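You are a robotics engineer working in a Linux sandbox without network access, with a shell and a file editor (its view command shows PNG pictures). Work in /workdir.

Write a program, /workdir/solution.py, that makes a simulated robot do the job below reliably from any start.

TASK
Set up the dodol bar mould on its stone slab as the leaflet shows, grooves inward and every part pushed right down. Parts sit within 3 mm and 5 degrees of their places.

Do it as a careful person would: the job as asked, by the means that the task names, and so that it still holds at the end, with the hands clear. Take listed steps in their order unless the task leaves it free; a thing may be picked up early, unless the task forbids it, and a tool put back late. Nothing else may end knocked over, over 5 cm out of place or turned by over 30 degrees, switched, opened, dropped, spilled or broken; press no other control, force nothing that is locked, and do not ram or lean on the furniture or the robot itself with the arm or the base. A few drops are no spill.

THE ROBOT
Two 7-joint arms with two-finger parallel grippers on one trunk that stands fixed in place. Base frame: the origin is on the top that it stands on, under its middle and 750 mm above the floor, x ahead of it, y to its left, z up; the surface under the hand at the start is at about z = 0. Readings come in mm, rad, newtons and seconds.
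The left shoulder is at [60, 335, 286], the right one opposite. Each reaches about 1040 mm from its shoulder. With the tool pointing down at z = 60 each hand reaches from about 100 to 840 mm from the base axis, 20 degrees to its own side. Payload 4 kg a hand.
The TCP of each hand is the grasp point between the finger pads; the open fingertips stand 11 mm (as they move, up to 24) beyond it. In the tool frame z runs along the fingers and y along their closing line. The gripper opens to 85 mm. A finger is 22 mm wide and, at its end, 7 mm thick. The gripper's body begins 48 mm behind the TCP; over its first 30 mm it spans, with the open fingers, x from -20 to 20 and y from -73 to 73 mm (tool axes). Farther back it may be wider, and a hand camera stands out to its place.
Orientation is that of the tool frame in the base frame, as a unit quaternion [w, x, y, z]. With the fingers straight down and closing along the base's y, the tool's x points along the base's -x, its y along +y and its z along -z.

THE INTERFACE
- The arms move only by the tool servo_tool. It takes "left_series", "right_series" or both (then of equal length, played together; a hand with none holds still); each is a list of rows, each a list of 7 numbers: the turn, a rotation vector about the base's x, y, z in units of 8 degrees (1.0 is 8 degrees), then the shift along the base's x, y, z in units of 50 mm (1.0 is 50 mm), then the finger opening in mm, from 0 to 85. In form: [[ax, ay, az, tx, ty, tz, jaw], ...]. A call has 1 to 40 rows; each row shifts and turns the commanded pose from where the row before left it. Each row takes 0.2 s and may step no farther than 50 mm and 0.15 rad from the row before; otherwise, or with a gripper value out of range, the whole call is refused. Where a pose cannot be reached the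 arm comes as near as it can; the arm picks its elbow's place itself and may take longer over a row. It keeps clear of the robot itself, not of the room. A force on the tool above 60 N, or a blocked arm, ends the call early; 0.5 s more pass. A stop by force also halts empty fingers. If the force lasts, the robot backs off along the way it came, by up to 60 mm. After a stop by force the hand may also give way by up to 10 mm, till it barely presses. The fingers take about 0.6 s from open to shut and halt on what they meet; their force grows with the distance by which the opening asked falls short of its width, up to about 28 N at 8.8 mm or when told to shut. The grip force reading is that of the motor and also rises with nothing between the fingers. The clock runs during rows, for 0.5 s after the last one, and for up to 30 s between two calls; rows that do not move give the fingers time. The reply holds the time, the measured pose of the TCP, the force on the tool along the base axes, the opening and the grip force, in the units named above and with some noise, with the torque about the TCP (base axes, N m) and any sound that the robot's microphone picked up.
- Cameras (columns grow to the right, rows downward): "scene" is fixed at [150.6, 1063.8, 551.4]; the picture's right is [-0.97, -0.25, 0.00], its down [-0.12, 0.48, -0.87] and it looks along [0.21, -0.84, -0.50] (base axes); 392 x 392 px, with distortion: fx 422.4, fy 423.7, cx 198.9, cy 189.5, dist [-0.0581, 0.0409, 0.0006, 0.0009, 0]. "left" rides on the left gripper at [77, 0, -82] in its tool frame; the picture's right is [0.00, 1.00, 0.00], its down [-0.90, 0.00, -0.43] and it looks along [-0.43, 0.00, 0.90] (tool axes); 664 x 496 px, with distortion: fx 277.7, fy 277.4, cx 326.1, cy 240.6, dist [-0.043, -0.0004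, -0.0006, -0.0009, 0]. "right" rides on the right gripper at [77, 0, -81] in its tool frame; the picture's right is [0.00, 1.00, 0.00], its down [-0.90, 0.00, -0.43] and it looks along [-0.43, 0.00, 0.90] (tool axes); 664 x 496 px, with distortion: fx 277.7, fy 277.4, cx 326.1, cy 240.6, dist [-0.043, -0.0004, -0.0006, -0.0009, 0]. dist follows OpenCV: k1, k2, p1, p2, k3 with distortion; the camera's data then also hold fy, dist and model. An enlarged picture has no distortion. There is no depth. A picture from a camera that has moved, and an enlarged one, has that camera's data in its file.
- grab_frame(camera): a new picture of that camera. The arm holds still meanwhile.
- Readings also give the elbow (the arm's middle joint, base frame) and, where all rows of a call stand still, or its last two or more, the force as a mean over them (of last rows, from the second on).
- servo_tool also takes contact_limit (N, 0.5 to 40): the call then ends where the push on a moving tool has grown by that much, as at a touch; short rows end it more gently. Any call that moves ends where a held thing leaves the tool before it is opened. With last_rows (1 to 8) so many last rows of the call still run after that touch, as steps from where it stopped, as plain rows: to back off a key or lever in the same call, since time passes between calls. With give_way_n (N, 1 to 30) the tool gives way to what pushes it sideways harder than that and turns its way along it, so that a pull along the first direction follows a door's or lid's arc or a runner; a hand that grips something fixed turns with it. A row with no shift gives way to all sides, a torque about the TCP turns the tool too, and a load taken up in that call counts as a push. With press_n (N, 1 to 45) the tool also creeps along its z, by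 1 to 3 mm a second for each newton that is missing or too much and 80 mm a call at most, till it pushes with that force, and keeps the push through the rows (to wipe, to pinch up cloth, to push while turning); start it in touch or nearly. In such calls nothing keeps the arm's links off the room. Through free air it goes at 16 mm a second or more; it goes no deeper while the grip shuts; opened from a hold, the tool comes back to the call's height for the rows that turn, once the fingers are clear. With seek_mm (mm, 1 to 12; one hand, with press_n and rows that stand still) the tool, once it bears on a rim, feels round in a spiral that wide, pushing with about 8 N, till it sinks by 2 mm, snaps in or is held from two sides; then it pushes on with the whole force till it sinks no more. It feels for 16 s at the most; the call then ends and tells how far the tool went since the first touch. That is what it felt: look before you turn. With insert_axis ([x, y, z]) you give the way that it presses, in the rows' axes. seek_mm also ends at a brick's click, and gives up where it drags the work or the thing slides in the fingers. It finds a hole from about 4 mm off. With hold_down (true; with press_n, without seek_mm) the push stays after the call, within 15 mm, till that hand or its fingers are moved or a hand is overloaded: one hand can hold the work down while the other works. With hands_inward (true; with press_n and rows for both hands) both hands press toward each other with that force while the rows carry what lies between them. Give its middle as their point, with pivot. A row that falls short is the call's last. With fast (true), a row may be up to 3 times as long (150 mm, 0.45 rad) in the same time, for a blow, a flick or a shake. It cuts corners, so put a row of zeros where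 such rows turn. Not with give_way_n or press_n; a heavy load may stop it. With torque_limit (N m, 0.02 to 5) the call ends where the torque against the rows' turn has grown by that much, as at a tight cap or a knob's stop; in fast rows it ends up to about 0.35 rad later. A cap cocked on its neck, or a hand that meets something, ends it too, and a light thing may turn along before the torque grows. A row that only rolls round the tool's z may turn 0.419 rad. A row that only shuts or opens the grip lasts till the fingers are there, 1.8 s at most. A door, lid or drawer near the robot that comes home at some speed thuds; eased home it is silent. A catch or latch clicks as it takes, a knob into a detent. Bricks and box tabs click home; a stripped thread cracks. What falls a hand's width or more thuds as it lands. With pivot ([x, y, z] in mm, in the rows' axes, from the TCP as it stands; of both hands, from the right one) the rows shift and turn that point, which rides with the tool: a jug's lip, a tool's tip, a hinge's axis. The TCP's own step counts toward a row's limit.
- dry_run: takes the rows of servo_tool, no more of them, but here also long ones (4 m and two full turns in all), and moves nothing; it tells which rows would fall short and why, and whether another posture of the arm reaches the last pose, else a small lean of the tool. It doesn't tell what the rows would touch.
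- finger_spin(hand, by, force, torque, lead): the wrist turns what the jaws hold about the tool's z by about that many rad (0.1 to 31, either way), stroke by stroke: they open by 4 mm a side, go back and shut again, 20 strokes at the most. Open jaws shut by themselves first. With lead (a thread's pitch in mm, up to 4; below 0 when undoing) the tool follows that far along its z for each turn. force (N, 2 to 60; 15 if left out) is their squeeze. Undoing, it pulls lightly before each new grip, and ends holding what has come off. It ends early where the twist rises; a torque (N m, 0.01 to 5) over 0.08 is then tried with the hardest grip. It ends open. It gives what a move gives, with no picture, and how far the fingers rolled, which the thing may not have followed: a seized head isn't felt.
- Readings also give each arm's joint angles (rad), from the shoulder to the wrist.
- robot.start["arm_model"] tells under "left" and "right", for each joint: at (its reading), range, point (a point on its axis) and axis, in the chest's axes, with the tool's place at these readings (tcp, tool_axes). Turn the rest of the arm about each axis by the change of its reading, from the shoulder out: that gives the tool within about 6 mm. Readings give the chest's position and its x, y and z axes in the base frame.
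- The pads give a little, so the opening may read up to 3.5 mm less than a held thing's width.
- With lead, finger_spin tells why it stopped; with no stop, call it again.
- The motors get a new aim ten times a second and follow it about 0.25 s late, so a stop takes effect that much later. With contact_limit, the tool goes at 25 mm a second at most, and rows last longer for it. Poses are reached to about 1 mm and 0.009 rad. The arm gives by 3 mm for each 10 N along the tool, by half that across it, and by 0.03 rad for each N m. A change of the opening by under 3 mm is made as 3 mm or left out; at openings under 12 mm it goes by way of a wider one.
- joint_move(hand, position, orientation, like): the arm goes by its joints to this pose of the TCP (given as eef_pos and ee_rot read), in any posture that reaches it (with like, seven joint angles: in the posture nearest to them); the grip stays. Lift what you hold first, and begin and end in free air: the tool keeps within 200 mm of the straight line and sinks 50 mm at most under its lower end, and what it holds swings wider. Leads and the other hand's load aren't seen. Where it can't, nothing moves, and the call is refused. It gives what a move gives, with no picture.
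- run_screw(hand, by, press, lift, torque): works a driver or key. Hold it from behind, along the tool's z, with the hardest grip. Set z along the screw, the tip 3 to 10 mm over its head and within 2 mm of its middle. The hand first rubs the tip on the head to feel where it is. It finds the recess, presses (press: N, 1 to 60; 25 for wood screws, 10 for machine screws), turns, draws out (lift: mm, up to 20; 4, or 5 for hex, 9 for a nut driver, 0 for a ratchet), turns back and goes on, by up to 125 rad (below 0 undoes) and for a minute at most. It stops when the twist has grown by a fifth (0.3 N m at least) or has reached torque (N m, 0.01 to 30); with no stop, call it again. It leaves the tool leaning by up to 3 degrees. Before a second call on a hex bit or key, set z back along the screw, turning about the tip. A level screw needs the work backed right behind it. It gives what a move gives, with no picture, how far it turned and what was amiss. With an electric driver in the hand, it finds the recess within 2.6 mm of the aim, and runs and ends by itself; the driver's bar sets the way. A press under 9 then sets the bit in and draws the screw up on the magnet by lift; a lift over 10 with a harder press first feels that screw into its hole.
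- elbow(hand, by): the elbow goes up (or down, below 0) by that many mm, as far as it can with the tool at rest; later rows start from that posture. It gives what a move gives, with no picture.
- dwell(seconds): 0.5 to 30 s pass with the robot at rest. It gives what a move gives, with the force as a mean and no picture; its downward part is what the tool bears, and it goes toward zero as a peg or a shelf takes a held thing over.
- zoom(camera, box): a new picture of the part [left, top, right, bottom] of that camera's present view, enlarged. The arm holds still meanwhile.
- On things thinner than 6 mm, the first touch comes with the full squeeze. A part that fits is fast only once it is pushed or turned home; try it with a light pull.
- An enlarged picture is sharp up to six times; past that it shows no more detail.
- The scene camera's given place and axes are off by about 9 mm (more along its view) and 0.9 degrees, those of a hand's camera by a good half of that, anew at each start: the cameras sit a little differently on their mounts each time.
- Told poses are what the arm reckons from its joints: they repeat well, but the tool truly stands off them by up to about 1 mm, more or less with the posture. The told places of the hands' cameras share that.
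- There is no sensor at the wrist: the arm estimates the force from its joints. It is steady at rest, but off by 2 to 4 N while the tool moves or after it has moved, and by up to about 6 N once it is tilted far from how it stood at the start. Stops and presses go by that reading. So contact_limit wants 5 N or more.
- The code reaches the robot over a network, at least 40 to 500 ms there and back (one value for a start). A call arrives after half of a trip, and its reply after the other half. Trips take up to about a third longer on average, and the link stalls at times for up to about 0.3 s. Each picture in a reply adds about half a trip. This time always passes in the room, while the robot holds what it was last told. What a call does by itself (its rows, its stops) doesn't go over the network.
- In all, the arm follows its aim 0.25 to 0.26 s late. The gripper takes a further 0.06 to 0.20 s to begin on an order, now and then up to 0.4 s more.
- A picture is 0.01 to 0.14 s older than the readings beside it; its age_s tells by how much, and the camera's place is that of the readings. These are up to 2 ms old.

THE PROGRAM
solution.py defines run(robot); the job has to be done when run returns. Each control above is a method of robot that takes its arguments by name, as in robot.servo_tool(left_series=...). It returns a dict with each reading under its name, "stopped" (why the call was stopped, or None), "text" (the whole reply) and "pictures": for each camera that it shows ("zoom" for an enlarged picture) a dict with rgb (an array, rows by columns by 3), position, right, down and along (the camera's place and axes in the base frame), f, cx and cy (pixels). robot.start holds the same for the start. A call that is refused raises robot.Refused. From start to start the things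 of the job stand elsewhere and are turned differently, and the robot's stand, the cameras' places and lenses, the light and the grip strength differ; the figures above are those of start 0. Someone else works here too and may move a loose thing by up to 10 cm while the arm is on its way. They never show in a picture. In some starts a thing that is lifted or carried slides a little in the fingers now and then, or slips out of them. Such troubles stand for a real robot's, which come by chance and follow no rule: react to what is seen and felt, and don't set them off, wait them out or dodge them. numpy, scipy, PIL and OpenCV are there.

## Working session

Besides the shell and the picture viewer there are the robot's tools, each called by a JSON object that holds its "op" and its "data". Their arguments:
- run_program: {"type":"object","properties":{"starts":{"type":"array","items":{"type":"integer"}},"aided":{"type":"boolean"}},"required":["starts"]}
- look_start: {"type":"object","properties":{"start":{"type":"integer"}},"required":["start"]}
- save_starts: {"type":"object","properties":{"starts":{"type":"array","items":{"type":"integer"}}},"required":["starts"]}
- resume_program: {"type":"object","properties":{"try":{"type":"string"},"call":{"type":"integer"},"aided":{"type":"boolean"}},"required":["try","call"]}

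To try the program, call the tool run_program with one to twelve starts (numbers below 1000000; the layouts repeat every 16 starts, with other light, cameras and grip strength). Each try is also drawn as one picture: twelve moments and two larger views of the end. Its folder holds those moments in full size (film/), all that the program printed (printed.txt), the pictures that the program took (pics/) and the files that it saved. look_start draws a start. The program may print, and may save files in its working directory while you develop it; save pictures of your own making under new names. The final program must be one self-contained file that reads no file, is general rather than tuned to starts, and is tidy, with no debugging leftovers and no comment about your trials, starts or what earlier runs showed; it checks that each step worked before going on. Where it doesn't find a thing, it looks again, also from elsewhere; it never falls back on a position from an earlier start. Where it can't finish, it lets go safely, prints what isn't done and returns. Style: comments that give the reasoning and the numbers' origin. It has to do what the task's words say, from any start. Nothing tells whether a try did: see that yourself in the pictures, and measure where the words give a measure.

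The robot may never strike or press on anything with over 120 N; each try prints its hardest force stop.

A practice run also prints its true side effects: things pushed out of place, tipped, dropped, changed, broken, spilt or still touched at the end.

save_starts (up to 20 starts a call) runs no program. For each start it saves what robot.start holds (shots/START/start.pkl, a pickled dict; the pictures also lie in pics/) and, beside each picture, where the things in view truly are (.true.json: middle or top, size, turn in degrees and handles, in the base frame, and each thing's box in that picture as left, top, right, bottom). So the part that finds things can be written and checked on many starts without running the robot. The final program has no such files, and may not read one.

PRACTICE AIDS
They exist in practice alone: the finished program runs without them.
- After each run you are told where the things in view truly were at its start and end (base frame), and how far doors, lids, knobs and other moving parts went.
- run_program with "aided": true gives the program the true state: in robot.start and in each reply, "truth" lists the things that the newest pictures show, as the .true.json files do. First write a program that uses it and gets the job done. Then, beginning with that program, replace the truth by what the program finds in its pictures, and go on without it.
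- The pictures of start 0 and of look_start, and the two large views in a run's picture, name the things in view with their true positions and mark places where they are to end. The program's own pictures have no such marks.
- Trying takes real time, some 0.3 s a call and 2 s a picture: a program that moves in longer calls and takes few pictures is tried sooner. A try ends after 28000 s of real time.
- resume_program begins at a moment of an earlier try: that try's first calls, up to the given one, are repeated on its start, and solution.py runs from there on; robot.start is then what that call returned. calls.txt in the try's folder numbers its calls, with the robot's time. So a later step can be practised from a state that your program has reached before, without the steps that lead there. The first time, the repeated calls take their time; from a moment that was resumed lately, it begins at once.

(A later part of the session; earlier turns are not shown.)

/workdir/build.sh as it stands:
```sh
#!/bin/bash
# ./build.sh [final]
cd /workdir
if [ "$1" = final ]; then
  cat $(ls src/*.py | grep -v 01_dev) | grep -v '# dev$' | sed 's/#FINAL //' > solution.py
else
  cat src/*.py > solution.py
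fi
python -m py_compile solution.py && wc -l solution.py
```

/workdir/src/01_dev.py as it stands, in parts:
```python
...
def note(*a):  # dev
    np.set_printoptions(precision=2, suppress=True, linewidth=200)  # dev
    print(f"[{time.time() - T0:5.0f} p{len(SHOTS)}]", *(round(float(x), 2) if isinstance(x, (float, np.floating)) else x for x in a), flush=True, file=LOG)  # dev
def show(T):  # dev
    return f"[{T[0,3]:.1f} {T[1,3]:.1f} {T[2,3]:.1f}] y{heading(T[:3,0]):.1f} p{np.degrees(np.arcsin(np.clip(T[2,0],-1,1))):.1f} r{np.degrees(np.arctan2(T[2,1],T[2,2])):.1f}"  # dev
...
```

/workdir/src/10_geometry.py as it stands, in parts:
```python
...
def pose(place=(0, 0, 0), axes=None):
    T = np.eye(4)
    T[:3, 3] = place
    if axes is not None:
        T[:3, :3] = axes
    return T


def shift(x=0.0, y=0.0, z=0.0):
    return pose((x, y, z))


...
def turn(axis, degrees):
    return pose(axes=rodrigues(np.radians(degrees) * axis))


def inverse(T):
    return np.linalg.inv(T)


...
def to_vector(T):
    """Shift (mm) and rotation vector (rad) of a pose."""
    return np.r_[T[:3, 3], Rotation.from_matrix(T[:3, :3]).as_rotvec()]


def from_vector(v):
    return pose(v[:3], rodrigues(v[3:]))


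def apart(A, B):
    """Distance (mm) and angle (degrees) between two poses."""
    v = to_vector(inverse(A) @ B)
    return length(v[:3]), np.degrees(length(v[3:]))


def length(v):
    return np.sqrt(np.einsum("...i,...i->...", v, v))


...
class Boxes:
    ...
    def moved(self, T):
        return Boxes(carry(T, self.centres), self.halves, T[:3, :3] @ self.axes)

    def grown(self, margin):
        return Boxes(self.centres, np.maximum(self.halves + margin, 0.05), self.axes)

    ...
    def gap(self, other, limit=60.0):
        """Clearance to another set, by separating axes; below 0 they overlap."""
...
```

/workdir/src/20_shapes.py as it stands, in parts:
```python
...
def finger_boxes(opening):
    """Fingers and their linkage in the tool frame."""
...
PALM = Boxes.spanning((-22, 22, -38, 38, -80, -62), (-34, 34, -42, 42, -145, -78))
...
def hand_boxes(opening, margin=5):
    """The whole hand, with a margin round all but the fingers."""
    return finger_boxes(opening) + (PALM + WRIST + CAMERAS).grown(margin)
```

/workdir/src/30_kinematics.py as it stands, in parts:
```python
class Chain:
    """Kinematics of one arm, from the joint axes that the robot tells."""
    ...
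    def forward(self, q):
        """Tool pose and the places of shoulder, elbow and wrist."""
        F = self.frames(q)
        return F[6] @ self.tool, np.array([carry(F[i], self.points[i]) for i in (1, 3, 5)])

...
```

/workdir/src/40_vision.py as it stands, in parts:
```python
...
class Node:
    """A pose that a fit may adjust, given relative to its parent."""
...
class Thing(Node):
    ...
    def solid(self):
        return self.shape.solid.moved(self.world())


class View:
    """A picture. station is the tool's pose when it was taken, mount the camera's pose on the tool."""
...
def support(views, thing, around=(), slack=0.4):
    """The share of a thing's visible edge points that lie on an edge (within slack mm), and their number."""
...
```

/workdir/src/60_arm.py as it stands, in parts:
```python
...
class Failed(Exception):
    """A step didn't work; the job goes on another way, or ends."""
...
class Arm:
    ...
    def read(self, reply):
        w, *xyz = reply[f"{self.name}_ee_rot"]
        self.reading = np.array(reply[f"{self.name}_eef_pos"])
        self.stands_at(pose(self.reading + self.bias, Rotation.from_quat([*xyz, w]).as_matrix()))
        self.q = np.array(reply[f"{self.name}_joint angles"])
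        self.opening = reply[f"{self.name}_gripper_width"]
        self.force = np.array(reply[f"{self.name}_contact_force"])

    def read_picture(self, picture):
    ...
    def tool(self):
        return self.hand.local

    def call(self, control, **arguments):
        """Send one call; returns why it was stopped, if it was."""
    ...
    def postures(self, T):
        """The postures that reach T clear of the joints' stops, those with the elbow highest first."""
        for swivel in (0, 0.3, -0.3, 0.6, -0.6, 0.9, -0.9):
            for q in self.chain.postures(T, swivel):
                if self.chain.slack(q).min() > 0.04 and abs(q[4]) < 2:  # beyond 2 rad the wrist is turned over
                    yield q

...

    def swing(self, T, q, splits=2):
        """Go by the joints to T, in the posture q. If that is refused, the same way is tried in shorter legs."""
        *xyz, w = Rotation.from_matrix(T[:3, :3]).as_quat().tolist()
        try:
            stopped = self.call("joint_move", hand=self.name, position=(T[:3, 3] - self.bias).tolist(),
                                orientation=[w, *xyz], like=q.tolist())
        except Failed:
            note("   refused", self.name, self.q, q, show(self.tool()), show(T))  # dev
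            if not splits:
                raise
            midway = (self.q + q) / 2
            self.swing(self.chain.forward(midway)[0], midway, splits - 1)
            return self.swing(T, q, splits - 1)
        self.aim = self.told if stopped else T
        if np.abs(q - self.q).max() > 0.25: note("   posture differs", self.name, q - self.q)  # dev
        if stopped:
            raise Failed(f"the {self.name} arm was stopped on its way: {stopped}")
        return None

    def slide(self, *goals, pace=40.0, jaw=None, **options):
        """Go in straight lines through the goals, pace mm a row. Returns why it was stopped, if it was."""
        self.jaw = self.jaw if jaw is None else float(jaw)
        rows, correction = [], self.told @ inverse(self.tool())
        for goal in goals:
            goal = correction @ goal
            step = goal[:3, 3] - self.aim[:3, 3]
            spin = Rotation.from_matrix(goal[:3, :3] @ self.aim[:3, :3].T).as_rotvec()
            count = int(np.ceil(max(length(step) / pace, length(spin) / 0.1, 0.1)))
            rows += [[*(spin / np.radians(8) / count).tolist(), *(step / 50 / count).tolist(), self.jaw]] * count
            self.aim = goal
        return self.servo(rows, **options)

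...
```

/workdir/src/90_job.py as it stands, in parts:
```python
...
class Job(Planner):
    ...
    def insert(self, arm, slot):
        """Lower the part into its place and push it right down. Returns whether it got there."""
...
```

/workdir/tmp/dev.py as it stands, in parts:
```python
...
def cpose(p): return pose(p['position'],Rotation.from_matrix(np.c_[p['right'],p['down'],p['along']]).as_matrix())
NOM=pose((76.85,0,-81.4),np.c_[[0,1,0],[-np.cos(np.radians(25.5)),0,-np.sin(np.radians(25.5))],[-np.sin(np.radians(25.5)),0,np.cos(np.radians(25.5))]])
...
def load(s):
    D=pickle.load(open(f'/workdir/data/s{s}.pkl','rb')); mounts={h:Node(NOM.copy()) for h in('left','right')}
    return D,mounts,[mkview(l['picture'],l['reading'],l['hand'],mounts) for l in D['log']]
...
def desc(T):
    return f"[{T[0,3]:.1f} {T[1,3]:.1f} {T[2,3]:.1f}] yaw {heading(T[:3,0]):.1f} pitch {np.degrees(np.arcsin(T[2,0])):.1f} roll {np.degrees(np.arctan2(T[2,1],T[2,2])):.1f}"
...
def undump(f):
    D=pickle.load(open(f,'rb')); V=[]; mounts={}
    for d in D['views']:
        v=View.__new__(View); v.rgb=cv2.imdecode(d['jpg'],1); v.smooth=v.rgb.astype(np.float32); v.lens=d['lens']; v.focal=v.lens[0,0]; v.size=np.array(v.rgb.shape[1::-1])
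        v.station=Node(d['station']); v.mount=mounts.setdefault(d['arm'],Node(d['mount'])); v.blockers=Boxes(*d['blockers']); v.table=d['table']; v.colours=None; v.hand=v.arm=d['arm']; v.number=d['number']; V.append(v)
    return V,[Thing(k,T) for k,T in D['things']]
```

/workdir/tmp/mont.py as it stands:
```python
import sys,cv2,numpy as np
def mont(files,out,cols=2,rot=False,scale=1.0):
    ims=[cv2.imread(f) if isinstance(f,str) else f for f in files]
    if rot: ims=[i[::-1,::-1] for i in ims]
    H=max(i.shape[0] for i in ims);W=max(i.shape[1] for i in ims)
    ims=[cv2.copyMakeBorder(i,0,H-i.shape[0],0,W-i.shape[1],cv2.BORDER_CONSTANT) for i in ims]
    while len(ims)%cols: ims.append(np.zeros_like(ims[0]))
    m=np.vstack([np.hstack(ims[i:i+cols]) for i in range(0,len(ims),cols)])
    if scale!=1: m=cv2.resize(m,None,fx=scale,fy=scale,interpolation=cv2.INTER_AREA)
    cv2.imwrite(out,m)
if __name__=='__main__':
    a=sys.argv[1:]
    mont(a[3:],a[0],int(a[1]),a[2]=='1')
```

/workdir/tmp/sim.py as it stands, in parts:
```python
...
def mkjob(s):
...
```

```bash
cd /workdir; python - <<'EOF'
import cv2,glob,numpy as np
F=sorted(glob.glob('runs/011_start16/film/*.png'))
I=[cv2.imread(f,0).astype(np.float32) for f in F]
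ref=I[0]
for f,i in zip(F,I):
    t=ref[170:200,170:215]; r=cv2.matchTemplate(i[155:215,155:230],t,cv2.TM_CCOEFF_NORMED); print(f[-12:],cv2.minMaxLoc(r)[1::2])
EOF
sed -n 50,85p runs/011_start16/calls.txt | tr '\n' ';'; python - <<'EOF'
import sys; sys.path.insert(0,'/workdir/tmp')
import cv2,numpy as np,glob
d='/workdir/runs/011_start16/'
ims=[cv2.imread(d+n) for n in ('v027_pick.jpg','v028_pick.jpg')]
cv2.imwrite('/workdir/tmp/m.jpg',np.hstack(ims))
EOF
```

```text
lm/00_0s.png (1.0, (15, 15))
m/01_28s.png (0.9517853260040283, (15, 15))
m/02_60s.png (0.9601888060569763, (15, 15))
/03_101s.png (0.9598095417022705, (15, 15))
/04_137s.png (0.9592852592468262, (15, 15))
/05_175s.png (0.9598773717880249, (15, 15))
/06_228s.png (0.9350345134735107, (15, 14))
/07_288s.png (0.9370109438896179, (15, 14))
/08_372s.png (0.9369841814041138, (15, 14))
/09_526s.png (0.9367389678955078, (15, 14))
/10_652s.png (0.9363939166069031, (15, 14))
/11_807s.png (0.9563086032867432, (15, 14))
50 160.0 s joint_move;51 164.8 s joint_move;52 168.7 s joint_move;53 169.1 s grab_frame;54 169.7 s grab_frame;55 172.1 s servo_tool;56 172.5 s grab_frame;57 173.1 s zoom;58 174.9 s servo_tool;59 176.8 s servo_tool;60 178.5 s servo_tool;61 180.8 s servo_tool;62 182.5 s servo_tool;63 182.9 s grab_frame;64 183.5 s zoom;65 188.0 s joint_move;66 192.8 s joint_move;67 195.7 s servo_tool;68 202.7 s joint_move;69 203.1 s grab_frame;70 206.7 s servo_tool;71 207.1 s grab_frame;72 209.8 s servo_tool;73 211.6 s servo_tool;74 213.9 s servo_tool;75 222.9 s joint_move;76 224.4 s servo_tool;77 228.4 s joint_move;78 228.8 s grab_frame;79 229.4 s grab_frame;80 232.5 s servo_tool;81 232.9 s grab_frame;82 233.5 s grab_frame;83 236.3 s servo_tool;84 237.8 s servo_tool;85 239.1 s servo_tool;
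```

View /workdir/tmp/m.jpg

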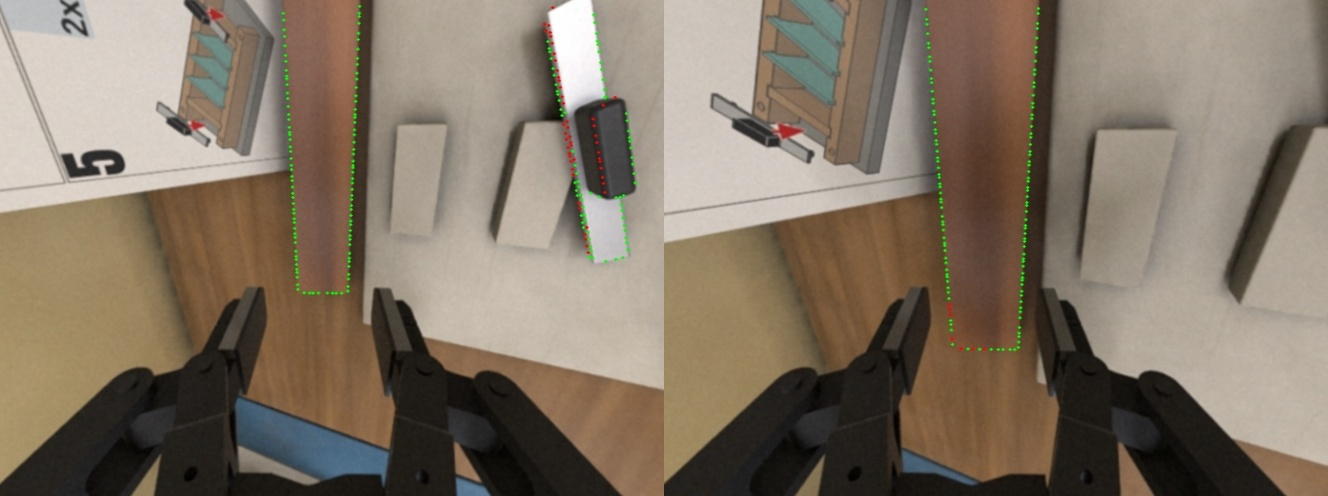

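```bash
cd /workdir; ls runs/011_start16/pics | sed -n 48,70p | tr '\n' ' '; cat > tmp/t20.py <<'EOF'
exec(open('/workdir/tmp/dev.py').read())
import json
V,T=undump(glob.glob('/workdir/runs/011_start16/d018*')[0])
M={v.arm:v.mount for v in V}
start=pickle.load(open('/workdir/shots/0/start.pkl','rb'))
leaf=[t for t in T if t.kind=='leaflet'][0]; L0=leaf.local; print(desc(L0))
for f in sorted(glob.glob('/workdir/runs/011_start16/pics/*.png'))[18:42]:
    p=json.load(open(f[:-4]+'.json')); p['rgb']=cv2.imread(f)[:,:,::-1]; h='left' if 'left' in f else 'right' if 'right' in f else None
    if not h: continue
    st=Node(cpose(p)@inverse(NOM)); v=View(p,st,M[h],(finger_boxes(60)+PALM).grown(10).moved(st.local))
    leaf.local=L0; s0=support([v],leaf,[],1)
    leaf.local=shift(648-637,-2)@shift(637,269)@turn(Z,2)@shift(-637,-269)@L0; s1=support([v],leaf,[],1)
    print(f[-16:],st.local[:3,3],'before %.2f %d after %.2f %d'%(*s0,*s1))
EOF
python tmp/t20.py
```

```text
075_left.png 076_right.json 076_right.png 078_left.json 078_left.png 079_zoom.json 079_zoom.png 086_left.json 086_left.png 087_zoom.json 087_zoom.png 094_left.json 094_left.png 096_left.json 096_left.png 105_left.json 105_left.png 106_right.json 106_right.png 108_left.json 108_left.png 109_right.json 109_right.png [540.7 273.7 5.9] yaw -92.1 pitch -0.1 roll -29.8
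cs/049_right.png [409.35 151.31 236.48] before 1.00 38 after 0.23 39
cs/052_right.png [411.37 196.71 240.52] before 0.00 0 after 0.00 0
cs/055_right.png [400.76 184.51 241.09] before 0.80 49 after 0.19 42
ics/061_left.png [138.35 534.4  141.52] before 1.00 10 after 0.86 7
ics/064_left.png [148.97 518.44  86.62] before 0.00 0 after 0.00 0
ics/075_left.png [455.46 182.72 127.17] before 0.64 43 after 0.03 40
cs/076_right.png [322.35 146.57 193.28] before 0.47 149 after 0.63 150
ics/078_left.png [455.5  182.32  95.44] before 0.37 41 after 0.00 40
ics/086_left.png [456.12 164.55 128.44] before 0.66 60 after 0.01 43
ics/094_left.png [489.76 524.45 130.65] before 0.63 67 after 0.00 66
ics/096_left.png [510.95 524.87  73.06] before 0.54 69 after 0.00 66
ics/105_left.png [319.94  13.83 191.31] before 0.00 0 after 0.00 0
cs/106_right.png [378.83 -78.65 252.24] before 0.00 45 after 0.58 36
ics/108_left.png [319.94  13.83 191.31] before 0.00 0 after 0.00 0
cs/109_right.png [380.23 -42.27 216.59] before 0.02 42 after 0.71 31
ics/121_left.png [471.43 200.65 187.49] before 0.00 74 after 0.00 0
cs/122_right.png [346.97 197.67 124.08] before 0.00 42 after 0.58 38
cs/124_right.png [346.73 196.78  93.28] before 0.53 32 after 0.03 29
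cs/131_right.png [346.17 196.59 121.44] before 0.00 42 after 0.53 38
cs/139_right.png [ 403.2 -129.   149.2] before 0.00 0 after 0.00 0
```

```bash
cd /workdir; cp solution.py tmp/solution_keep.py; cat > solution.py <<'EOF'
def run(robot):
    s = robot.start
    for k in ("left_eef_pos", "left_ee_rot", "left_joint angles", "right_joint angles"): print(k, s.get(k))
    robot.grab_frame(camera="scene")
EOF
```

```text
(no output)
```

{"op": "resume_program", "data": {"try": "011_start16", "call": 74}}

```text
start 16: the program ran to its end; ended at 214 s after 1 calls; force stops 0; side effects: mould side1 is still touched; picture: runs/012_start16/film.png
truly, at the start (base frame, mm): stone mould slab middle [402.0, 192.0, 26.0], turned -94.0 degrees; grooved side rail middle [162.0, 503.0, 27.0], turned 127.0 degrees; grooved side rail middle [529.0, 462.0, 17.0], turned 88.0 degrees; end board middle [404.0, -130.0, 29.0], turned -99.0 degrees; end board middle [532.0, -165.0, 6.0], turned 98.0 degrees; mould divider middle [236.0, -105.0, 34.0], turned -99.0 degrees; mould divider middle [290.0, -113.0, 34.0], turned -99.0 degrees; mould divider middle [345.0, -121.0, 34.0], turned -99.0 degrees; tie clip middle [294.0, 541.0, 25.0], turned 105.0 degrees; tie clip middle [383.0, 464.0, 27.0], turned -66.0 degrees; bar mould leaflet middle [637.0, 269.0, 133.0], turned -92.0 degrees; bar mould parts board middle [345.0, 487.0, 11.0], turned -90.0 degrees; bar mould parts board middle [345.0, -121.0, 10.0], turned -99.0 degrees
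truly, at the end (base frame, mm): stone mould slab middle [402.0, 192.0, 26.0], turned -94.0 degrees; grooved side rail middle [456.0, 187.0, 48.0], turned -94.0 degrees; grooved side rail middle [527.0, 463.0, 132.0], turned 87.0 degrees; end board middle [404.0, -130.0, 29.0], turned -99.0 degrees; end board middle [532.0, -165.0, 6.0], turned 98.0 degrees; mould divider middle [236.0, -105.0, 34.0], turned -99.0 degrees; mould divider middle [290.0, -113.0, 34.0], turned -99.0 degrees; mould divider middle [345.0, -121.0, 34.0], turned -99.0 degrees; tie clip middle [294.0, 541.0, 25.0], turned 105.0 degrees; tie clip middle [383.0, 464.0, 27.0], turned -66.0 degrees; bar mould parts board middle [345.0, 487.0, 11.0], turned -90.0 degrees; bar mould leaflet middle [637.0, 269.0, 133.0], turned -92.0 degrees; bar mould parts board middle [345.0, -121.0, 10.0], turned -99.0 degrees
left_eef_pos [524.0, 525.3, 151.4]
left_ee_rot [0.112, -0.683, 0.712, -0.119]
left_joint angles [-0.436, 0.464, 0.096, 1.871, -0.412, 0.567, 2.452]
right_joint angles [0.309, 0.047, 0.068, 1.709, 0.0, 1.386, -0.241]
```

```bash
cd /workdir; cp tmp/solution_keep.py solution.py; cat > tmp/t21.py <<'EOF'
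__name__='x'
exec(open('/workdir/tmp/sim.py').read())
j=mkjob(0); arm=j.arms[0]
print(arm.chain.limits)
q0=np.array([-0.436, 0.464, 0.096, 1.871, -0.412, 0.567, 2.452])
T0=arm.chain.forward(q0)[0]; print(desc(T0))
G=shift(320,13.7,191.3)@turn(X,135)
q1=next(arm.postures(G)); print(q1)
rail=Thing('rail',inverse(T0)@shift(527,463,132)@turn(Z,88)@turn(X,-109))
leaf=[t for t in j.things if t.kind=='leaflet'][0]
def path(q0,q1):
  line=np.linspace(arm.chain.forward(q0)[0][:3,3],arm.chain.forward(q1)[0][:3,3],21)
  for s,l in zip(np.linspace(0,1,21),line):
    T=arm.chain.forward(q0+(q1-q0)*s)[0]
    print('%.2f'%s,desc(T),'rail %.0f hand %.0f'%(rail.shape.solid.moved(T@rail.local).gap(leaf.solid(),200),hand_boxes(42).moved(T).gap(leaf.solid(),200)),'off line %.0f %.0f'%(length(line-T[:3,3]).min(),length(l-T[:3,3])),'col %.0f'%hand_boxes(20).moved(T).gap(arm.column,200))
path(q0,q1)
print(); path(np.array([-1.38,0.14,0.04,2.33,-0.28,0.91,-0.6]),np.array([0.52,0.56,0,1.77,0.29,0.95,0.94]))
EOF
python tmp/t21.py
```

```text
[[-3.05  3.05]
 [-2.2   2.2 ]
 [-3.05  3.05]
 [ 0.03  2.53]
 [-3.05  3.05]
 [-2.04  2.04]
 [-3.05  3.05]]
[524.2 525.1 151.7] yaw -92.5 pitch 0.2 roll -161.2
[ 0.35  0.31  0.    2.34 -1.39  0.74  0.85]
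0.00 [524.2 525.1 151.7] yaw -92.5 pitch 0.2 roll -161.2 rail 59 hand 60 off line 0 0 col 200
0.05 [526.5 492.0 150.2] yaw -88.7 pitch 4.3 roll -161.4 rail 52 hand 56 off line 15 15 col 200
0.10 [527.1 459.1 149.1] yaw -84.9 pitch 8.3 roll -162.1 rail 46 hand 54 off line 28 28 col 200
0.15 [526.1 426.7 148.6] yaw -81.0 pitch 12.3 roll -163.5 rail 42 hand 53 off line 40 40 col 200
0.20 [523.4 394.8 148.5] yaw -76.8 pitch 15.9 roll -165.5 rail 39 hand 54 off line 50 50 col 200
0.25 [519.2 363.4 148.9] yaw -72.3 pitch 19.3 roll -168.1 rail 36 hand 57 off line 59 59 col 200
0.30 [513.5 332.8 149.7] yaw -67.6 pitch 22.3 roll -171.3 rail 35 hand 61 off line 64 65 col 200
0.35 [506.3 302.9 150.9] yaw -62.4 pitch 24.7 roll -175.0 rail 35 hand 66 off line 68 70 col 200
0.40 [497.8 273.9 152.4] yaw -57.0 pitch 26.7 roll -179.3 rail 35 hand 73 off line 71 74 col 200
0.45 [488.0 245.8 154.4] yaw -51.3 pitch 27.9 roll 176.0 rail 36 hand 82 off line 72 76 col 200
0.50 [477.0 218.7 156.6] yaw -45.4 pitch 28.5 roll 171.1 rail 37 hand 92 off line 72 76 col 200
0.55 [464.9 192.7 159.2] yaw -39.5 pitch 28.3 roll 166.0 rail 39 hand 103 off line 70 75 col 200
0.60 [451.8 167.8 162.1] yaw -33.8 pitch 27.3 roll 161.0 rail 42 hand 115 off line 67 72 col 200
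0.65 [437.7 144.1 165.2] yaw -28.2 pitch 25.7 roll 156.3 rail 46 hand 128 off line 62 68 col 200
0.70 [422.7 121.7 168.5] yaw -23.1 pitch 23.4 roll 151.8 rail 50 hand 139 off line 57 62 col 200
0.75 [407.0 100.4 172.0] yaw -18.3 pitch 20.6 roll 147.8 rail 56 hand 146 off line 50 55 col 200
0.80 [390.7 80.5 175.7] yaw -13.9 pitch 17.2 roll 144.3 rail 63 hand 155 off line 42 47 col 200
0.85 [373.7 61.9 179.5] yaw -10.0 pitch 13.4 roll 141.3 rail 75 hand 164 off line 34 37 col 200
0.90 [356.3 44.5 183.4] yaw -6.4 pitch 9.2 roll 138.7 rail 87 hand 175 off line 26 26 col 198
0.95 [338.4 28.5 187.3] yaw -3.1 pitch 4.7 roll 136.6 rail 100 hand 187 off line 14 14 col 180
1.00 [320.3 13.8 191.3] yaw 0.0 pitch 0.0 roll 135.0 rail 114 hand 200 off line 0 0 col 162

0.00 [155.9 506.7 161.2] yaw 127.2 pitch -17.5 roll -179.8 rail 200 hand 200 off line 0 0 col 91
0.05 [168.6 508.4 159.8] yaw 115.9 pitch -16.6 roll 179.5 rail 200 hand 200 off line 13 18 col 96
0.10 [182.7 509.2 158.4] yaw 104.6 pitch -15.7 roll 178.9 rail 200 hand 200 off line 22 35 col 100
0.15 [197.9 509.1 156.9] yaw 93.4 pitch -14.8 roll 178.4 rail 200 hand 200 off line 33 51 col 103
0.20 [214.3 507.7 155.3] yaw 82.3 pitch -13.9 roll 178.1 rail 200 hand 200 off line 44 65 col 98
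0.25 [231.7 504.8 153.7] yaw 71.1 pitch -13.1 roll 178.0 rail 200 hand 200 off line 55 79 col 113
0.30 [250.1 500.2 152.1] yaw 60.0 pitch -12.4 roll 178.0 rail 200 hand 200 off line 65 90 col 133
0.35 [269.3 493.6 150.4] yaw 48.9 pitch -11.8 roll 178.1 rail 200 hand 200 off line 74 100 col 153
0.40 [288.9 484.9 148.7] yaw 37.8 pitch -11.4 roll 178.2 rail 157 hand 200 off line 83 108 col 167
0.45 [308.9 473.9 147.0] yaw 26.8 pitch -11.0 roll 178.5 rail 105 hand 200 off line 90 114 col 177
0.50 [328.9 460.4 145.2] yaw 15.7 pitch -10.7 roll 178.7 rail 78 hand 179 off line 95 117 col 184
0.55 [348.6 444.3 143.4] yaw 4.7 pitch -10.6 roll 179.1 rail 57 hand 160 off line 99 118 col 188
0.60 [367.7 425.5 141.6] yaw -6.4 pitch -10.6 roll 179.4 rail 40 hand 143 off line 100 117 col 190
0.65 [385.9 404.1 139.8] yaw -17.4 pitch -10.8 roll 179.7 rail 24 hand 124 off line 99 112 col 190
0.70 [402.7 379.9 138.0] yaw -28.4 pitch -11.1 roll 179.9 rail 14 hand 110 off line 94 105 col 188
0.75 [417.9 353.1 136.2] yaw -39.4 pitch -11.5 roll -179.8 rail 11 hand 101 off line 87 95 col 190
0.80 [431.1 323.7 134.3] yaw -50.4 pitch -12.0 roll -179.7 rail 15 hand 97 off line 77 83 col 200
0.85 [441.8 292.0 132.5] yaw -61.3 pitch -12.6 roll -179.6 rail 24 hand 98 off line 63 67 col 200
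0.90 [449.8 258.0 130.6] yaw -72.3 pitch -13.4 roll -179.7 rail 38 hand 101 off line 46 48 col 200
0.95 [454.7 222.1 128.8] yaw -83.3 pitch -14.2 roll -179.9 rail 57 hand 95 off line 25 25 col 200
1.00 [456.1 184.5 127.0] yaw -94.3 pitch -15.0 roll 179.8 rail 85 hand 94 off line 0 0 col 200
```

```bash
cd /workdir; cat $(ls src/*.py | grep -v -E "70_|80_|90_") > solution.py; cat >> solution.py <<'EOF'
def run(robot):
    S=pickle.load(open('/workdir/shots/0/start.pkl','rb')); s=robot.start
    np.set_printoptions(precision=2,suppress=True,linewidth=200)
    ch=Chain(S["arm_model"]['left'], pose(S["chest position"], np.array(S["chest axes"]).T))
    st={'t':s['t'],'q':np.array(s['left_joint angles'])}
    def go(q,T=None):
        T=ch.forward(q)[0] if T is None else T
        *xyz,w=Rotation.from_matrix(T[:3,:3]).as_quat().tolist()
        try: r=robot.joint_move(hand='left',position=T[:3,3].tolist(),orientation=[w,*xyz],like=list(map(float,q)))
        except robot.Refused as e: print('refused',q-st['q'],e); return
        P=np.array([ch.forward(x)[0][:3,3] for x in np.linspace(st['q'],q,30)])
        print('dq',q-st['q'],'len %.0f'%length(np.diff(P,axis=0)).sum(),'dt %.2f'%(r['t']-st['t']),'err %.2f'%np.abs(np.array(r['left_joint angles'])-q).max(),r['stopped'])
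        st['t']=r['t']; st['q']=np.array(r['left_joint angles']); return r
    q0=st['q'].copy(); q1=np.array([0.35,0.31,0,2.34,-1.39,0.74,0.85])
    r=go(q1); print(r['text'][:600])
    a=np.array([0,0.1,0,1.7,0,1.34,0.])
    go(a)
    for k,d in ((6,.5),(6,1),(6,2),(0,.3),(0,-.6),(4,-1)):
        b=a.copy(); b[k]+=d; go(b); go(a)
    b=a+[-0.6,0,0,0,0,0,-1]; go(b); go(a); b=a+[-0.6,0,0,0,0,0,1]; go(b); go(a)
    b=a.copy(); b[6]=-1.7; go(b); b[6]=1.7; go(b)
EOF
```

```text
(no output)
```

{"op": "resume_program", "data": {"try": "011_start16", "call": 74}}

```text
start 16: the program ran to its end; ended at 304 s after 20 calls; force stops 0; side effects: mould side1 is still touched; picture: runs/013_start16/film.png
truly, at the start (base frame, mm): stone mould slab middle [402.0, 192.0, 26.0], turned -94.0 degrees; grooved side rail middle [162.0, 503.0, 27.0], turned 127.0 degrees; grooved side rail middle [529.0, 462.0, 17.0], turned 88.0 degrees; end board middle [404.0, -130.0, 29.0], turned -99.0 degrees; end board middle [532.0, -165.0, 6.0], turned 98.0 degrees; mould divider middle [236.0, -105.0, 34.0], turned -99.0 degrees; mould divider middle [290.0, -113.0, 34.0], turned -99.0 degrees; mould divider middle [345.0, -121.0, 34.0], turned -99.0 degrees; tie clip middle [294.0, 541.0, 25.0], turned 105.0 degrees; tie clip middle [383.0, 464.0, 27.0], turned -66.0 degrees; bar mould leaflet middle [637.0, 269.0, 133.0], turned -92.0 degrees; bar mould parts board middle [345.0, 487.0, 11.0], turned -90.0 degrees; bar mould parts board middle [345.0, -121.0, 10.0], turned -99.0 degrees
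truly, at the end (base frame, mm): stone mould slab middle [402.0, 192.0, 26.0], turned -94.0 degrees; grooved side rail middle [456.0, 187.0, 48.0], turned -94.0 degrees; grooved side rail middle [401.0, 267.0, 303.0], turned 83.0 degrees; end board middle [404.0, -130.0, 29.0], turned -99.0 degrees; end board middle [532.0, -165.0, 6.0], turned 98.0 degrees; mould divider middle [236.0, -105.0, 34.0], turned -99.0 degrees; mould divider middle [290.0, -113.0, 34.0], turned -99.0 degrees; mould divider middle [345.0, -121.0, 34.0], turned -99.0 degrees; tie clip middle [294.0, 541.0, 25.0], turned 105.0 degrees; tie clip middle [383.0, 464.0, 27.0], turned -66.0 degrees; bar mould leaflet middle [647.0, 267.0, 133.0], turned -90.0 degrees; bar mould parts board middle [345.0, 487.0, 11.0], turned -90.0 degrees; bar mould parts board middle [345.0, -121.0, 10.0], turned -99.0 degrees
dq [ 0.79 -0.15 -0.1   0.47 -0.98  0.17 -1.6 ] len 575 dt 9.00 err 0.04 None
t: 222.0
left_eef_pos: [320.0, 15.8, 190.2]
left_ee_rot: [0.381, 0.925, 0.0, 0.001]
left_contact_force: [2.5, -3.2, -1.2]
left_wrist_torque: [0.17, 0.25, 0.13]
left_gripper_width: 42.0
left_finger_force: 29.4
left_joint angles: [0.321, 0.309, -0.037, 2.339, -1.386, 0.726, 0.848]
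left_elbow: [183.0, 295.0, 687.0]
right_eef_pos: [380.0, -250.2, 339.2]
right_ee_rot: [0.002, 1.0, 0.0, 0.001]
right_contact_force: [-0.8, 0.6, -3.5]
right_wrist_torque: [0.01, 0.04, 0.17]
right_gripper_width: 85.1
right_finger_force: 0.0
right_joint angles: [0.309, 0.045, 0.068, 1.709, 0.0, 1.386, -0.241]
right_elbow:
dq [-0.32 -0.21  0.04 -0.64  1.39  0.61 -0.85] len 364 dt 5.10 err 0.08 None
dq [-0.07  0.   -0.08 -0.    0.01  0.    0.49] len 0 dt 2.50 err 0.04 None
dq [-0.04 -0.   -0.04  0.    0.   -0.   -0.5 ] len 0 dt 2.60 err 0.08 None
dq [-0.07  0.   -0.08  0.    0.01 -0.    0.98] len 1 dt 3.90 err 0.01 None
dq [-0.    0.   -0.01 -0.    0.    0.   -1.  ] len 0 dt 4.00 err 0.07 None
dq [-0.06 -0.   -0.07  0.    0.01 -0.    1.99] len 1 dt 6.80 err 0.07 None
dq [ 0.06 -0.    0.07  0.   -0.01  0.   -1.99] len 0 dt 6.90 err 0.06 None
dq [ 0.25  0.   -0.06 -0.    0.    0.   -0.  ] len 104 dt 1.80 err 0.09 None
dq [-0.22 -0.    0.09  0.   -0.01  0.    0.01] len 105 dt 1.90 err 0.05 None
dq [-0.65  0.   -0.05 -0.    0.    0.   -0.01] len 208 dt 2.60 err 0.04 None
dq [ 0.56 -0.   -0.04  0.    0.   -0.   -0.01] len 210 dt 2.70 err 0.04 None
dq [ 0.04 -0.    0.03  0.   -1.    0.   -0.  ] len 301 dt 3.90 err 0.09 None
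dq [ 0.08 -0.    0.09 -0.    0.99  0.01  0.  ] len 302 dt 4.00 err 0.03 None
dq [-0.57 -0.    0.03  0.   -0.    0.   -1.  ] len 209 dt 4.00 err 0.08 None
dq [ 0.53  0.   -0.08 -0.    0.01  0.    0.99] len 209 dt 4.00 err 0.03 None
dq [-0.57 -0.    0.02  0.    0.    0.    1.  ] len 209 dt 3.90 err 0.10 None
dq [ 0.51 -0.   -0.1   0.    0.01 -0.01 -1.01] len 210 dt 4.00 err 0.01 None
dq [ 0.   -0.    0.01  0.   -0.    0.   -1.7 ] len 0 dt 6.00 err 0.11 None
dq [-0.1   0.   -0.11 -0.    0.01  0.    3.38] len 0 dt 10.80 err 0.03 None
```

```bash
cd /workdir; python - <<'EOF'
s=open('solution.py').read()
i=s.index("    r=go(q1); print")
s=s[:i]+'''    at=lambda f:q0+(q1-q0)*f
    for f in (.25,.5,.75,1,0,.5,0,.75,0,.9,.5,1,.25,1,.5,0): print(f,end=' '); go(at(f))
    robot.servo_tool(left_series=[[0,0,0,0,0,0,85]]); r=robot.dwell(seconds=.5); st['t']=r['t']
    for f in (1,0): print('empty',f,end=' '); go(at(f))
    a=np.array([-1.38,0.14,0.04,2.33,-0.28,0.91,-0.6]); b=np.array([0.52,0.56,0,1.77,0.29,0.95,0.94])
    go(a); go(b); go((a+b)/2); go(b); go(a)
'''
open('solution.py','w').write(s)
EOF
```

```text
(no output)
```

{"op": "resume_program", "data": {"try": "011_start16", "call": 74}}

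```text
start 16: the program ran to its end; ended at 334 s after 25 calls; force stops 0; side effects: none; picture: runs/014_start16/film.png
truly, at the start (base frame, mm): stone mould slab middle [402.0, 192.0, 26.0], turned -94.0 degrees; grooved side rail middle [162.0, 503.0, 27.0], turned 127.0 degrees; grooved side rail middle [529.0, 462.0, 17.0], turned 88.0 degrees; end board middle [404.0, -130.0, 29.0], turned -99.0 degrees; end board middle [532.0, -165.0, 6.0], turned 98.0 degrees; mould divider middle [236.0, -105.0, 34.0], turned -99.0 degrees; mould divider middle [290.0, -113.0, 34.0], turned -99.0 degrees; mould divider middle [345.0, -121.0, 34.0], turned -99.0 degrees; tie clip middle [294.0, 541.0, 25.0], turned 105.0 degrees; tie clip middle [383.0, 464.0, 27.0], turned -66.0 degrees; bar mould leaflet middle [637.0, 269.0, 133.0], turned -92.0 degrees; bar mould parts board middle [345.0, 487.0, 11.0], turned -90.0 degrees; bar mould parts board middle [345.0, -121.0, 10.0], turned -99.0 degrees
truly, at the end (base frame, mm): stone mould slab middle [402.0, 192.0, 26.0], turned -94.0 degrees; grooved side rail middle [456.0, 187.0, 48.0], turned -94.0 degrees; grooved side rail middle [521.0, 463.0, 10.0], turned 90.0 degrees; end board middle [404.0, -130.0, 29.0], turned -99.0 degrees; end board middle [532.0, -165.0, 6.0], turned 98.0 degrees; mould divider middle [236.0, -105.0, 34.0], turned -99.0 degrees; mould divider middle [290.0, -113.0, 34.0], turned -99.0 degrees; mould divider middle [345.0, -121.0, 34.0], turned -99.0 degrees; tie clip middle [294.0, 541.0, 25.0], turned 105.0 degrees; tie clip middle [383.0, 464.0, 27.0], turned -66.0 degrees; bar mould parts board middle [345.0, 487.0, 11.0], turned -90.0 degrees; bar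 mould parts board middle [345.0, -121.0, 10.0], turned -99.0 degrees
0.25 dq [ 0.2  -0.04 -0.02  0.12 -0.24  0.04 -0.4 ] len 162 dt 2.30 err 0.02 None
0.5 dq [ 0.21 -0.04 -0.    0.12 -0.26  0.05 -0.39] len 151 dt 2.30 err 0.04 None
0.75 dq [ 0.23 -0.04  0.01  0.12 -0.26  0.05 -0.39] len 138 dt 2.20 err 0.03 None
1 dq [ 0.22 -0.04  0.    0.12 -0.25  0.05 -0.4 ] len 124 dt 2.30 err 0.03 None
0 dq [-0.76  0.15  0.12 -0.47  0.98 -0.16  1.6 ] len 575 dt 8.80 err 0.04 None
0.5 dq [ 0.43 -0.08 -0.    0.23 -0.52  0.1  -0.77] len 313 dt 4.10 err 0.03 None
0 dq [-0.37  0.08  0.08 -0.24  0.48 -0.08  0.8 ] len 313 dt 4.10 err 0.04 None
0.75 dq [ 0.62 -0.11 -0.03  0.35 -0.76  0.14 -1.18] len 450 dt 6.30 err 0.01 None
0 dq [-0.58  0.11  0.08 -0.35  0.72 -0.13  1.21] len 450 dt 6.40 err 0.05 None
0.9 dq [ 0.75 -0.14 -0.04  0.42 -0.91  0.17 -1.41] len 527 dt 7.80 err 0.02 None
0.5 dq [-0.3   0.06  0.06 -0.19  0.39 -0.06  0.64] len 214 dt 3.60 err 0.01 None
1 dq [ 0.38 -0.08 -0.06  0.23 -0.48  0.08 -0.8 ] len 263 dt 4.50 err 0.02 None
0.25 dq [-0.57  0.11  0.1  -0.35  0.73 -0.12  1.21] len 414 dt 7.00 err 0.04 None
1 dq [ 0.62 -0.12 -0.03  0.35 -0.76  0.15 -1.18] len 414 dt 7.00 err 0.02 None
0.5 dq [-0.38  0.07  0.07 -0.23  0.49 -0.09  0.79] len 262 dt 4.50 err 0.01 None
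0 dq [-0.4   0.08  0.04 -0.24  0.49 -0.09  0.8 ] len 313 dt 4.10 err 0.04 None
empty 1 dq [ 0.81 -0.16 -0.06  0.47 -1.01  0.17 -1.57] len 574 dt 5.60 err 0.02 None
empty 0 dq [-0.77  0.15  0.11 -0.47  0.98 -0.17  1.61] len 575 dt 5.70 err 0.04 None
dq [-0.92 -0.33 -0.02  0.46  0.11  0.35 -3.03] len 399 dt 9.70 err 0.05 None
dq [ 1.85  0.43 -0.09 -0.56  0.58  0.04  1.53] len 501 dt 5.90 err 0.03 None
dq [-0.93 -0.21  0.05  0.28 -0.31 -0.02 -0.75] len 316 dt 3.50 err 0.03 None
dq [ 0.93  0.21 -0.05 -0.28  0.29  0.02  0.76] len 316 dt 3.40 err 0.02 None
dq [-1.89 -0.42  0.06  0.56 -0.58 -0.04 -1.53] len 501 dt 5.90 err 0.03 None
```

```bash
cd /workdir; python - <<'EOF'
def sub(f,a,b,n=1):
    s=open(f).read(); assert s.count(a)>=1,(f,a); s=s.replace(a,b) if n==0 else s.replace(a,b,n); open(f,'w').write(s)
f='src/60_arm.py'
s=open(f).read()
a=s.index('    def swing('); b=s.index('    def slide(')
s=s[:a]+'''    def bows(self, q):
        """Whether the way by the joints to the posture q bows out from the tool's straight way there."""
        A, M, B = (self.chain.forward(p)[0] for p in np.linspace(self.q, q, 3))
        distance, angle = apart(M, A @ from_vector(to_vector(inverse(A) @ B) / 2))
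        return distance > 20 or angle > 2.5

    def swing(self, T, q, splits=2):
        """Go by the joints to T, in the posture q.

        With a load the robot chooses ways of its own, so it gets legs too straight to leave it a choice.
        A leg that it refuses is halved as well.
        """
        if not (self.held and self.bows(q)):
            *xyz, w = Rotation.from_matrix(T[:3, :3]).as_quat().tolist()
            expected = self.t + time.process_time() - self.cpu + 1.05 + 2.88 * np.abs(q - self.q).max(); q0 = self.q  # dev
            try:
                stopped = self.call("joint_move", hand=self.name, position=(T[:3, 3] - self.bias).tolist(),
                                    orientation=[w, *xyz], like=q.tolist())
            except Failed:
                note("   refused", self.name, self.q, q, show(self.tool()), show(T))  # dev
                if not splits:
                    raise
                splits -= 1
            else:
                self.aim = self.told if stopped else T
                if np.abs(q - self.q).max() > 0.25: note("   posture differs", self.name, q - self.q)  # dev
                if self.t - expected > 0.9: note("   slow", self.name, bool(self.held), self.t - expected, q0, q)  # dev
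                if stopped:
                    raise Failed(f"the {self.name} arm was stopped on its way: {stopped}")
                return
        midway = (self.q + q) / 2
        self.swing(self.chain.forward(midway)[0], midway, splits)
        self.swing(T, q, splits)

'''+s[b:]
s=s.replace('''        self.opening = reply[f"{self.name}_gripper_width"]
''','''        self.opening = reply[f"{self.name}_gripper_width"]
        self.t, self.cpu = reply["t"], time.process_time()  # dev
''')
open(f,'w').write(s)
EOF
./build.sh; sed -n 1,400p runs/011_start26/log.txt | grep -v "sees False" | grep -E "calib|found|pick|refus|stopp|sought|FAIL|seated|hando|differs|placed" | cut -c1-150
```

```text
1937 solution.py
[   43 p18] calibrated left 0.96 [-7.95 -1.38 10.01] [404.7 -108.5 26.1] y-81.8 p0.0 r-0.0
[   43 p18] calibrated right 0.99 [ 3.55 -1.55  4.1 ] [406.0 -109.5 26.0] y-81.8 p-0.0 r0.0
[   47 p18] found rail [145.5 213.2 25.9] y161.3 p-3.1 r0.0 (np.float32(0.94435716), 676)
[   47 p18] found rail [297.2 210.6 27.8] y81.2 p-0.0 r0.2 (np.float32(0.96014935), 826)
[   48 p18] found divider [235.2 -413.1 34.2] y-89.8 p0.8 r0.6 (np.float32(0.9501779), 281)
[   48 p18] found divider [290.1 -413.0 33.5] y90.1 p-0.7 r0.6 (np.float32(0.96873355), 289)
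[   48 p18] found divider [345.6 -413.0 34.0] y89.9 p-1.1 r-0.2 (np.float32(0.9446254), 307)
[   49 p18] found end board [510.7 -363.8 20.2] y89.3 p-0.2 r3.6 (np.float32(0.866628), 277)
[   49 p18] found end board [428.9 -463.2 28.0] y-100.5 p0.2 r0.9 (np.float32(0.9541227), 306)
[   49 p18] found clip [378.5 119.1 12.2] y42.5 p1.4 r84.4 (np.float32(0.936359), 419)
[   51 p18] found clip [459.1 281.2 20.9] y95.3 p-4.8 r1.6 (np.float32(0.8635412), 355)
[   52 p18] pick rail [297.0 210.8 27.9] y81.2 p-0.0 r-0.0 left cost -0.03 grasp [-0.0 0.0 17.8] y180.0 p-0.0 r180.0 36
[   77 p26]    seated 1.0 [-0.5  -0.21  0.14 -0.77  0.02  0.01]
[   79 p26] pick rail [145.3 213.0 26.9] y161.5 p-3.0 r-0.2 left cost 3.38 grasp [-46.2 -0.0 19.8] y-0.0 p15.0 r-180.0 36
[  109 p34]    seated 1.0 [ 0.23  0.27  0.44  0.67  0.06 -0.05]
[  113 p34] pick end board [429.1 -463.1 27.7] y-100.6 p0.0 r0.7 right cost -0.04 grasp [0.0 -0.0 20.0] y-0.0 p-0.0 r180.0 28
[  140 p42]    seated 0.99 [ 0.4  -0.26  0.6  -0.43  0.05 -0.39]
[  141 p42] pick end board [510.8 -364.2 20.2] y89.2 p-0.3 r4.8 right cost -0.0 grasp [-0.0 0.0 20.0] y180.0 p-0.0 r180.0 28
[  168 p50]    seated 0.98 [ 0.38 -0.17  0.38 -0.41  0.02 -0.31]
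[  169 p50] pick divider [290.0 -413.3 32.9] y90.3 p-0.8 r0.5 right cost -0.0 grasp [0.0 -0.0 23.9] y-0.0 p-0.0 r180.0 20
[  191 p58]    seated 1.0 [-0.54 -0.01  0.37  0.04  0.27 -0.4 ]
[  192 p58] pick divider [345.6 -413.2 33.7] y90.0 p-1.1 r-0.0 right cost 0.0 grasp [0.0 -0.0 23.9] y-0.0 p-0.0 r180.0 20
[  214 p66]    seated 1.0 [-0.   -0.08  0.46 -0.11  0.21 -0.23]
[  215 p66] pick divider [234.9 -413.4 33.8] y-89.8 p0.6 r0.5 right cost 1.59 grasp [6.2 0.0 25.9] y180.0 p15.0 r180.0 20
[  238 p74]    seated 1.0 [-0.53 -0.04  0.35  0.17  0.13 -0.41]
[  239 p74] pick clip [458.8 281.4 20.7] y94.9 p-4.7 r1.9 left cost -0.01 grasp [0.0 -0.0 25.0] y-0.0 p-0.0 r180.0 28
[  270 p82]    seated 0.97 [-0.05 -0.64  0.36 -0.23 -0.08  0.22]
[  271 p82] pick clip [378.6 118.8 12.1] y42.4 p0.8 r84.2 left cost 4.4 grasp [-37.0 23.9 -3.0] y-180.0 p-0.0 r-90.0 20
[  278 p84] handover [331.5 18.3 188.4] y-180.0 p-0.4 r-135.0 [-0.0 0.0 25.0] y180.0 p-0.0 r180.0
[  279 p84]    refused left [ 0.69  0.36 -0.    2.    0.02  0.78  1.69] [ 0.33  0.33  0.    2.32 -1.38  0.75 -2.28] [348.3 95.5 147.2] y-137.2 p-0.7 r
[  328 p94]    seated 0.99 [-0.07  0.33  0.7   0.77  0.23  0.25]
[  352 p100] placed rail 0.81 [ 0.56 -0.65 -0.02 -0.2   0.04  0.1 ]
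[  352 p100] placed rail 0.85 [-0.23 -0.36  0.54 -1.09  0.22  0.22]
[  352 p100] placed divider 0.92 [-0.39 -0.63 -0.11 -0.18  0.15 -0.06]
[  352 p100] placed divider 0.99 [-0.55 -0.12 -0.05  0.15  0.18 -0.13]
[  352 p100] placed divider 0.89 [ 0.   -0.33 -0.18  0.    0.2  -0.14]
[  352 p100] placed end board 0.87 [ 0.3  -0.81 -0.57  0.06  0.07  0.07]
[  352 p100] placed end board 0.96 [ 0.28  0.02 -0.49 -0.32 -0.05 -0.13]
[  352 p100] placed clip 0.95 [-0.37  0.5   0.4   1.13  0.23  0.39]
[  352 p100] placed clip 0.97 [ 0.24 -1.43 -0.33 -0.4   0.2   0.52]
```

```bash
cd /workdir; python - <<'EOF'
def sub(f,a,b,n=1):
    s=open(f).read(); assert s.count(a)>=1,(f,a); s=s.replace(a,b) if n==0 else s.replace(a,b,n); open(f,'w').write(s)
f='src/60_arm.py'
sub(f,'def swing(self, T, q, splits=2):','def swing(self, T, q, halvings=4):')
sub(f,'if not (self.held and self.bows(q)):','if not (halvings and self.held and self.bows(q)):')
sub(f,'''                if not splits:
                    raise
                splits -= 1
''','''                if not halvings:
                    raise
''')
sub(f,'midway, splits)','midway, halvings - 1)')
sub(f,'self.swing(T, q, splits)','self.swing(T, q, halvings - 1)')
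EOF
cat > tmp/brief.sh <<'EOF'
# brief.sh runs/015*  : unusual lines of the logs
for d in "$@"; do echo "== $d"; python - "$d" <<'EOP'
import sys,re
for l in open(sys.argv[1]+'/log.txt'):
    w=l[l.index(']')+1:].split() if l.startswith('[') and ']' in l else []
    if not w: continue
    k=w[0]; out=False
    nums=[float(x) for x in re.findall(r'-?\d+\.?\d*',l[l.index(']')+1:].replace('float32',''))]
    if k in('refused','stopped:','sought','FAILED','handover','posture','slow','no'): out=True
    if k=='calibrated' and nums[0]<.93: out=True
    if k=='found' and nums[-2]<.84: out=True
    if k=='seated' and (nums[0]<.9 or max(map(abs,nums[1:4]))>1.2): out=True
    if k=='held' and (nums[0]<.8 or max(map(abs,nums[1:]))>2): out=True
    if k=='placed' and (nums[0]<.7 or sum(x*x for x in nums[1:4])>1.7**2): out=True
    if k=='slab' and nums[0]<.7: out=True
    if k=='sees' and nums[1]>40 and nums[0]<(.75 if w[1]=='True' else .55): out=True
    if k=='pressed' and (nums[0]>1.5 or abs(nums[1])>15 or abs(nums[2])>15): out=True
    if out: print(l.rstrip()[:170])
EOP
done
EOF
./build.sh
```

```text
1936 solution.py
```

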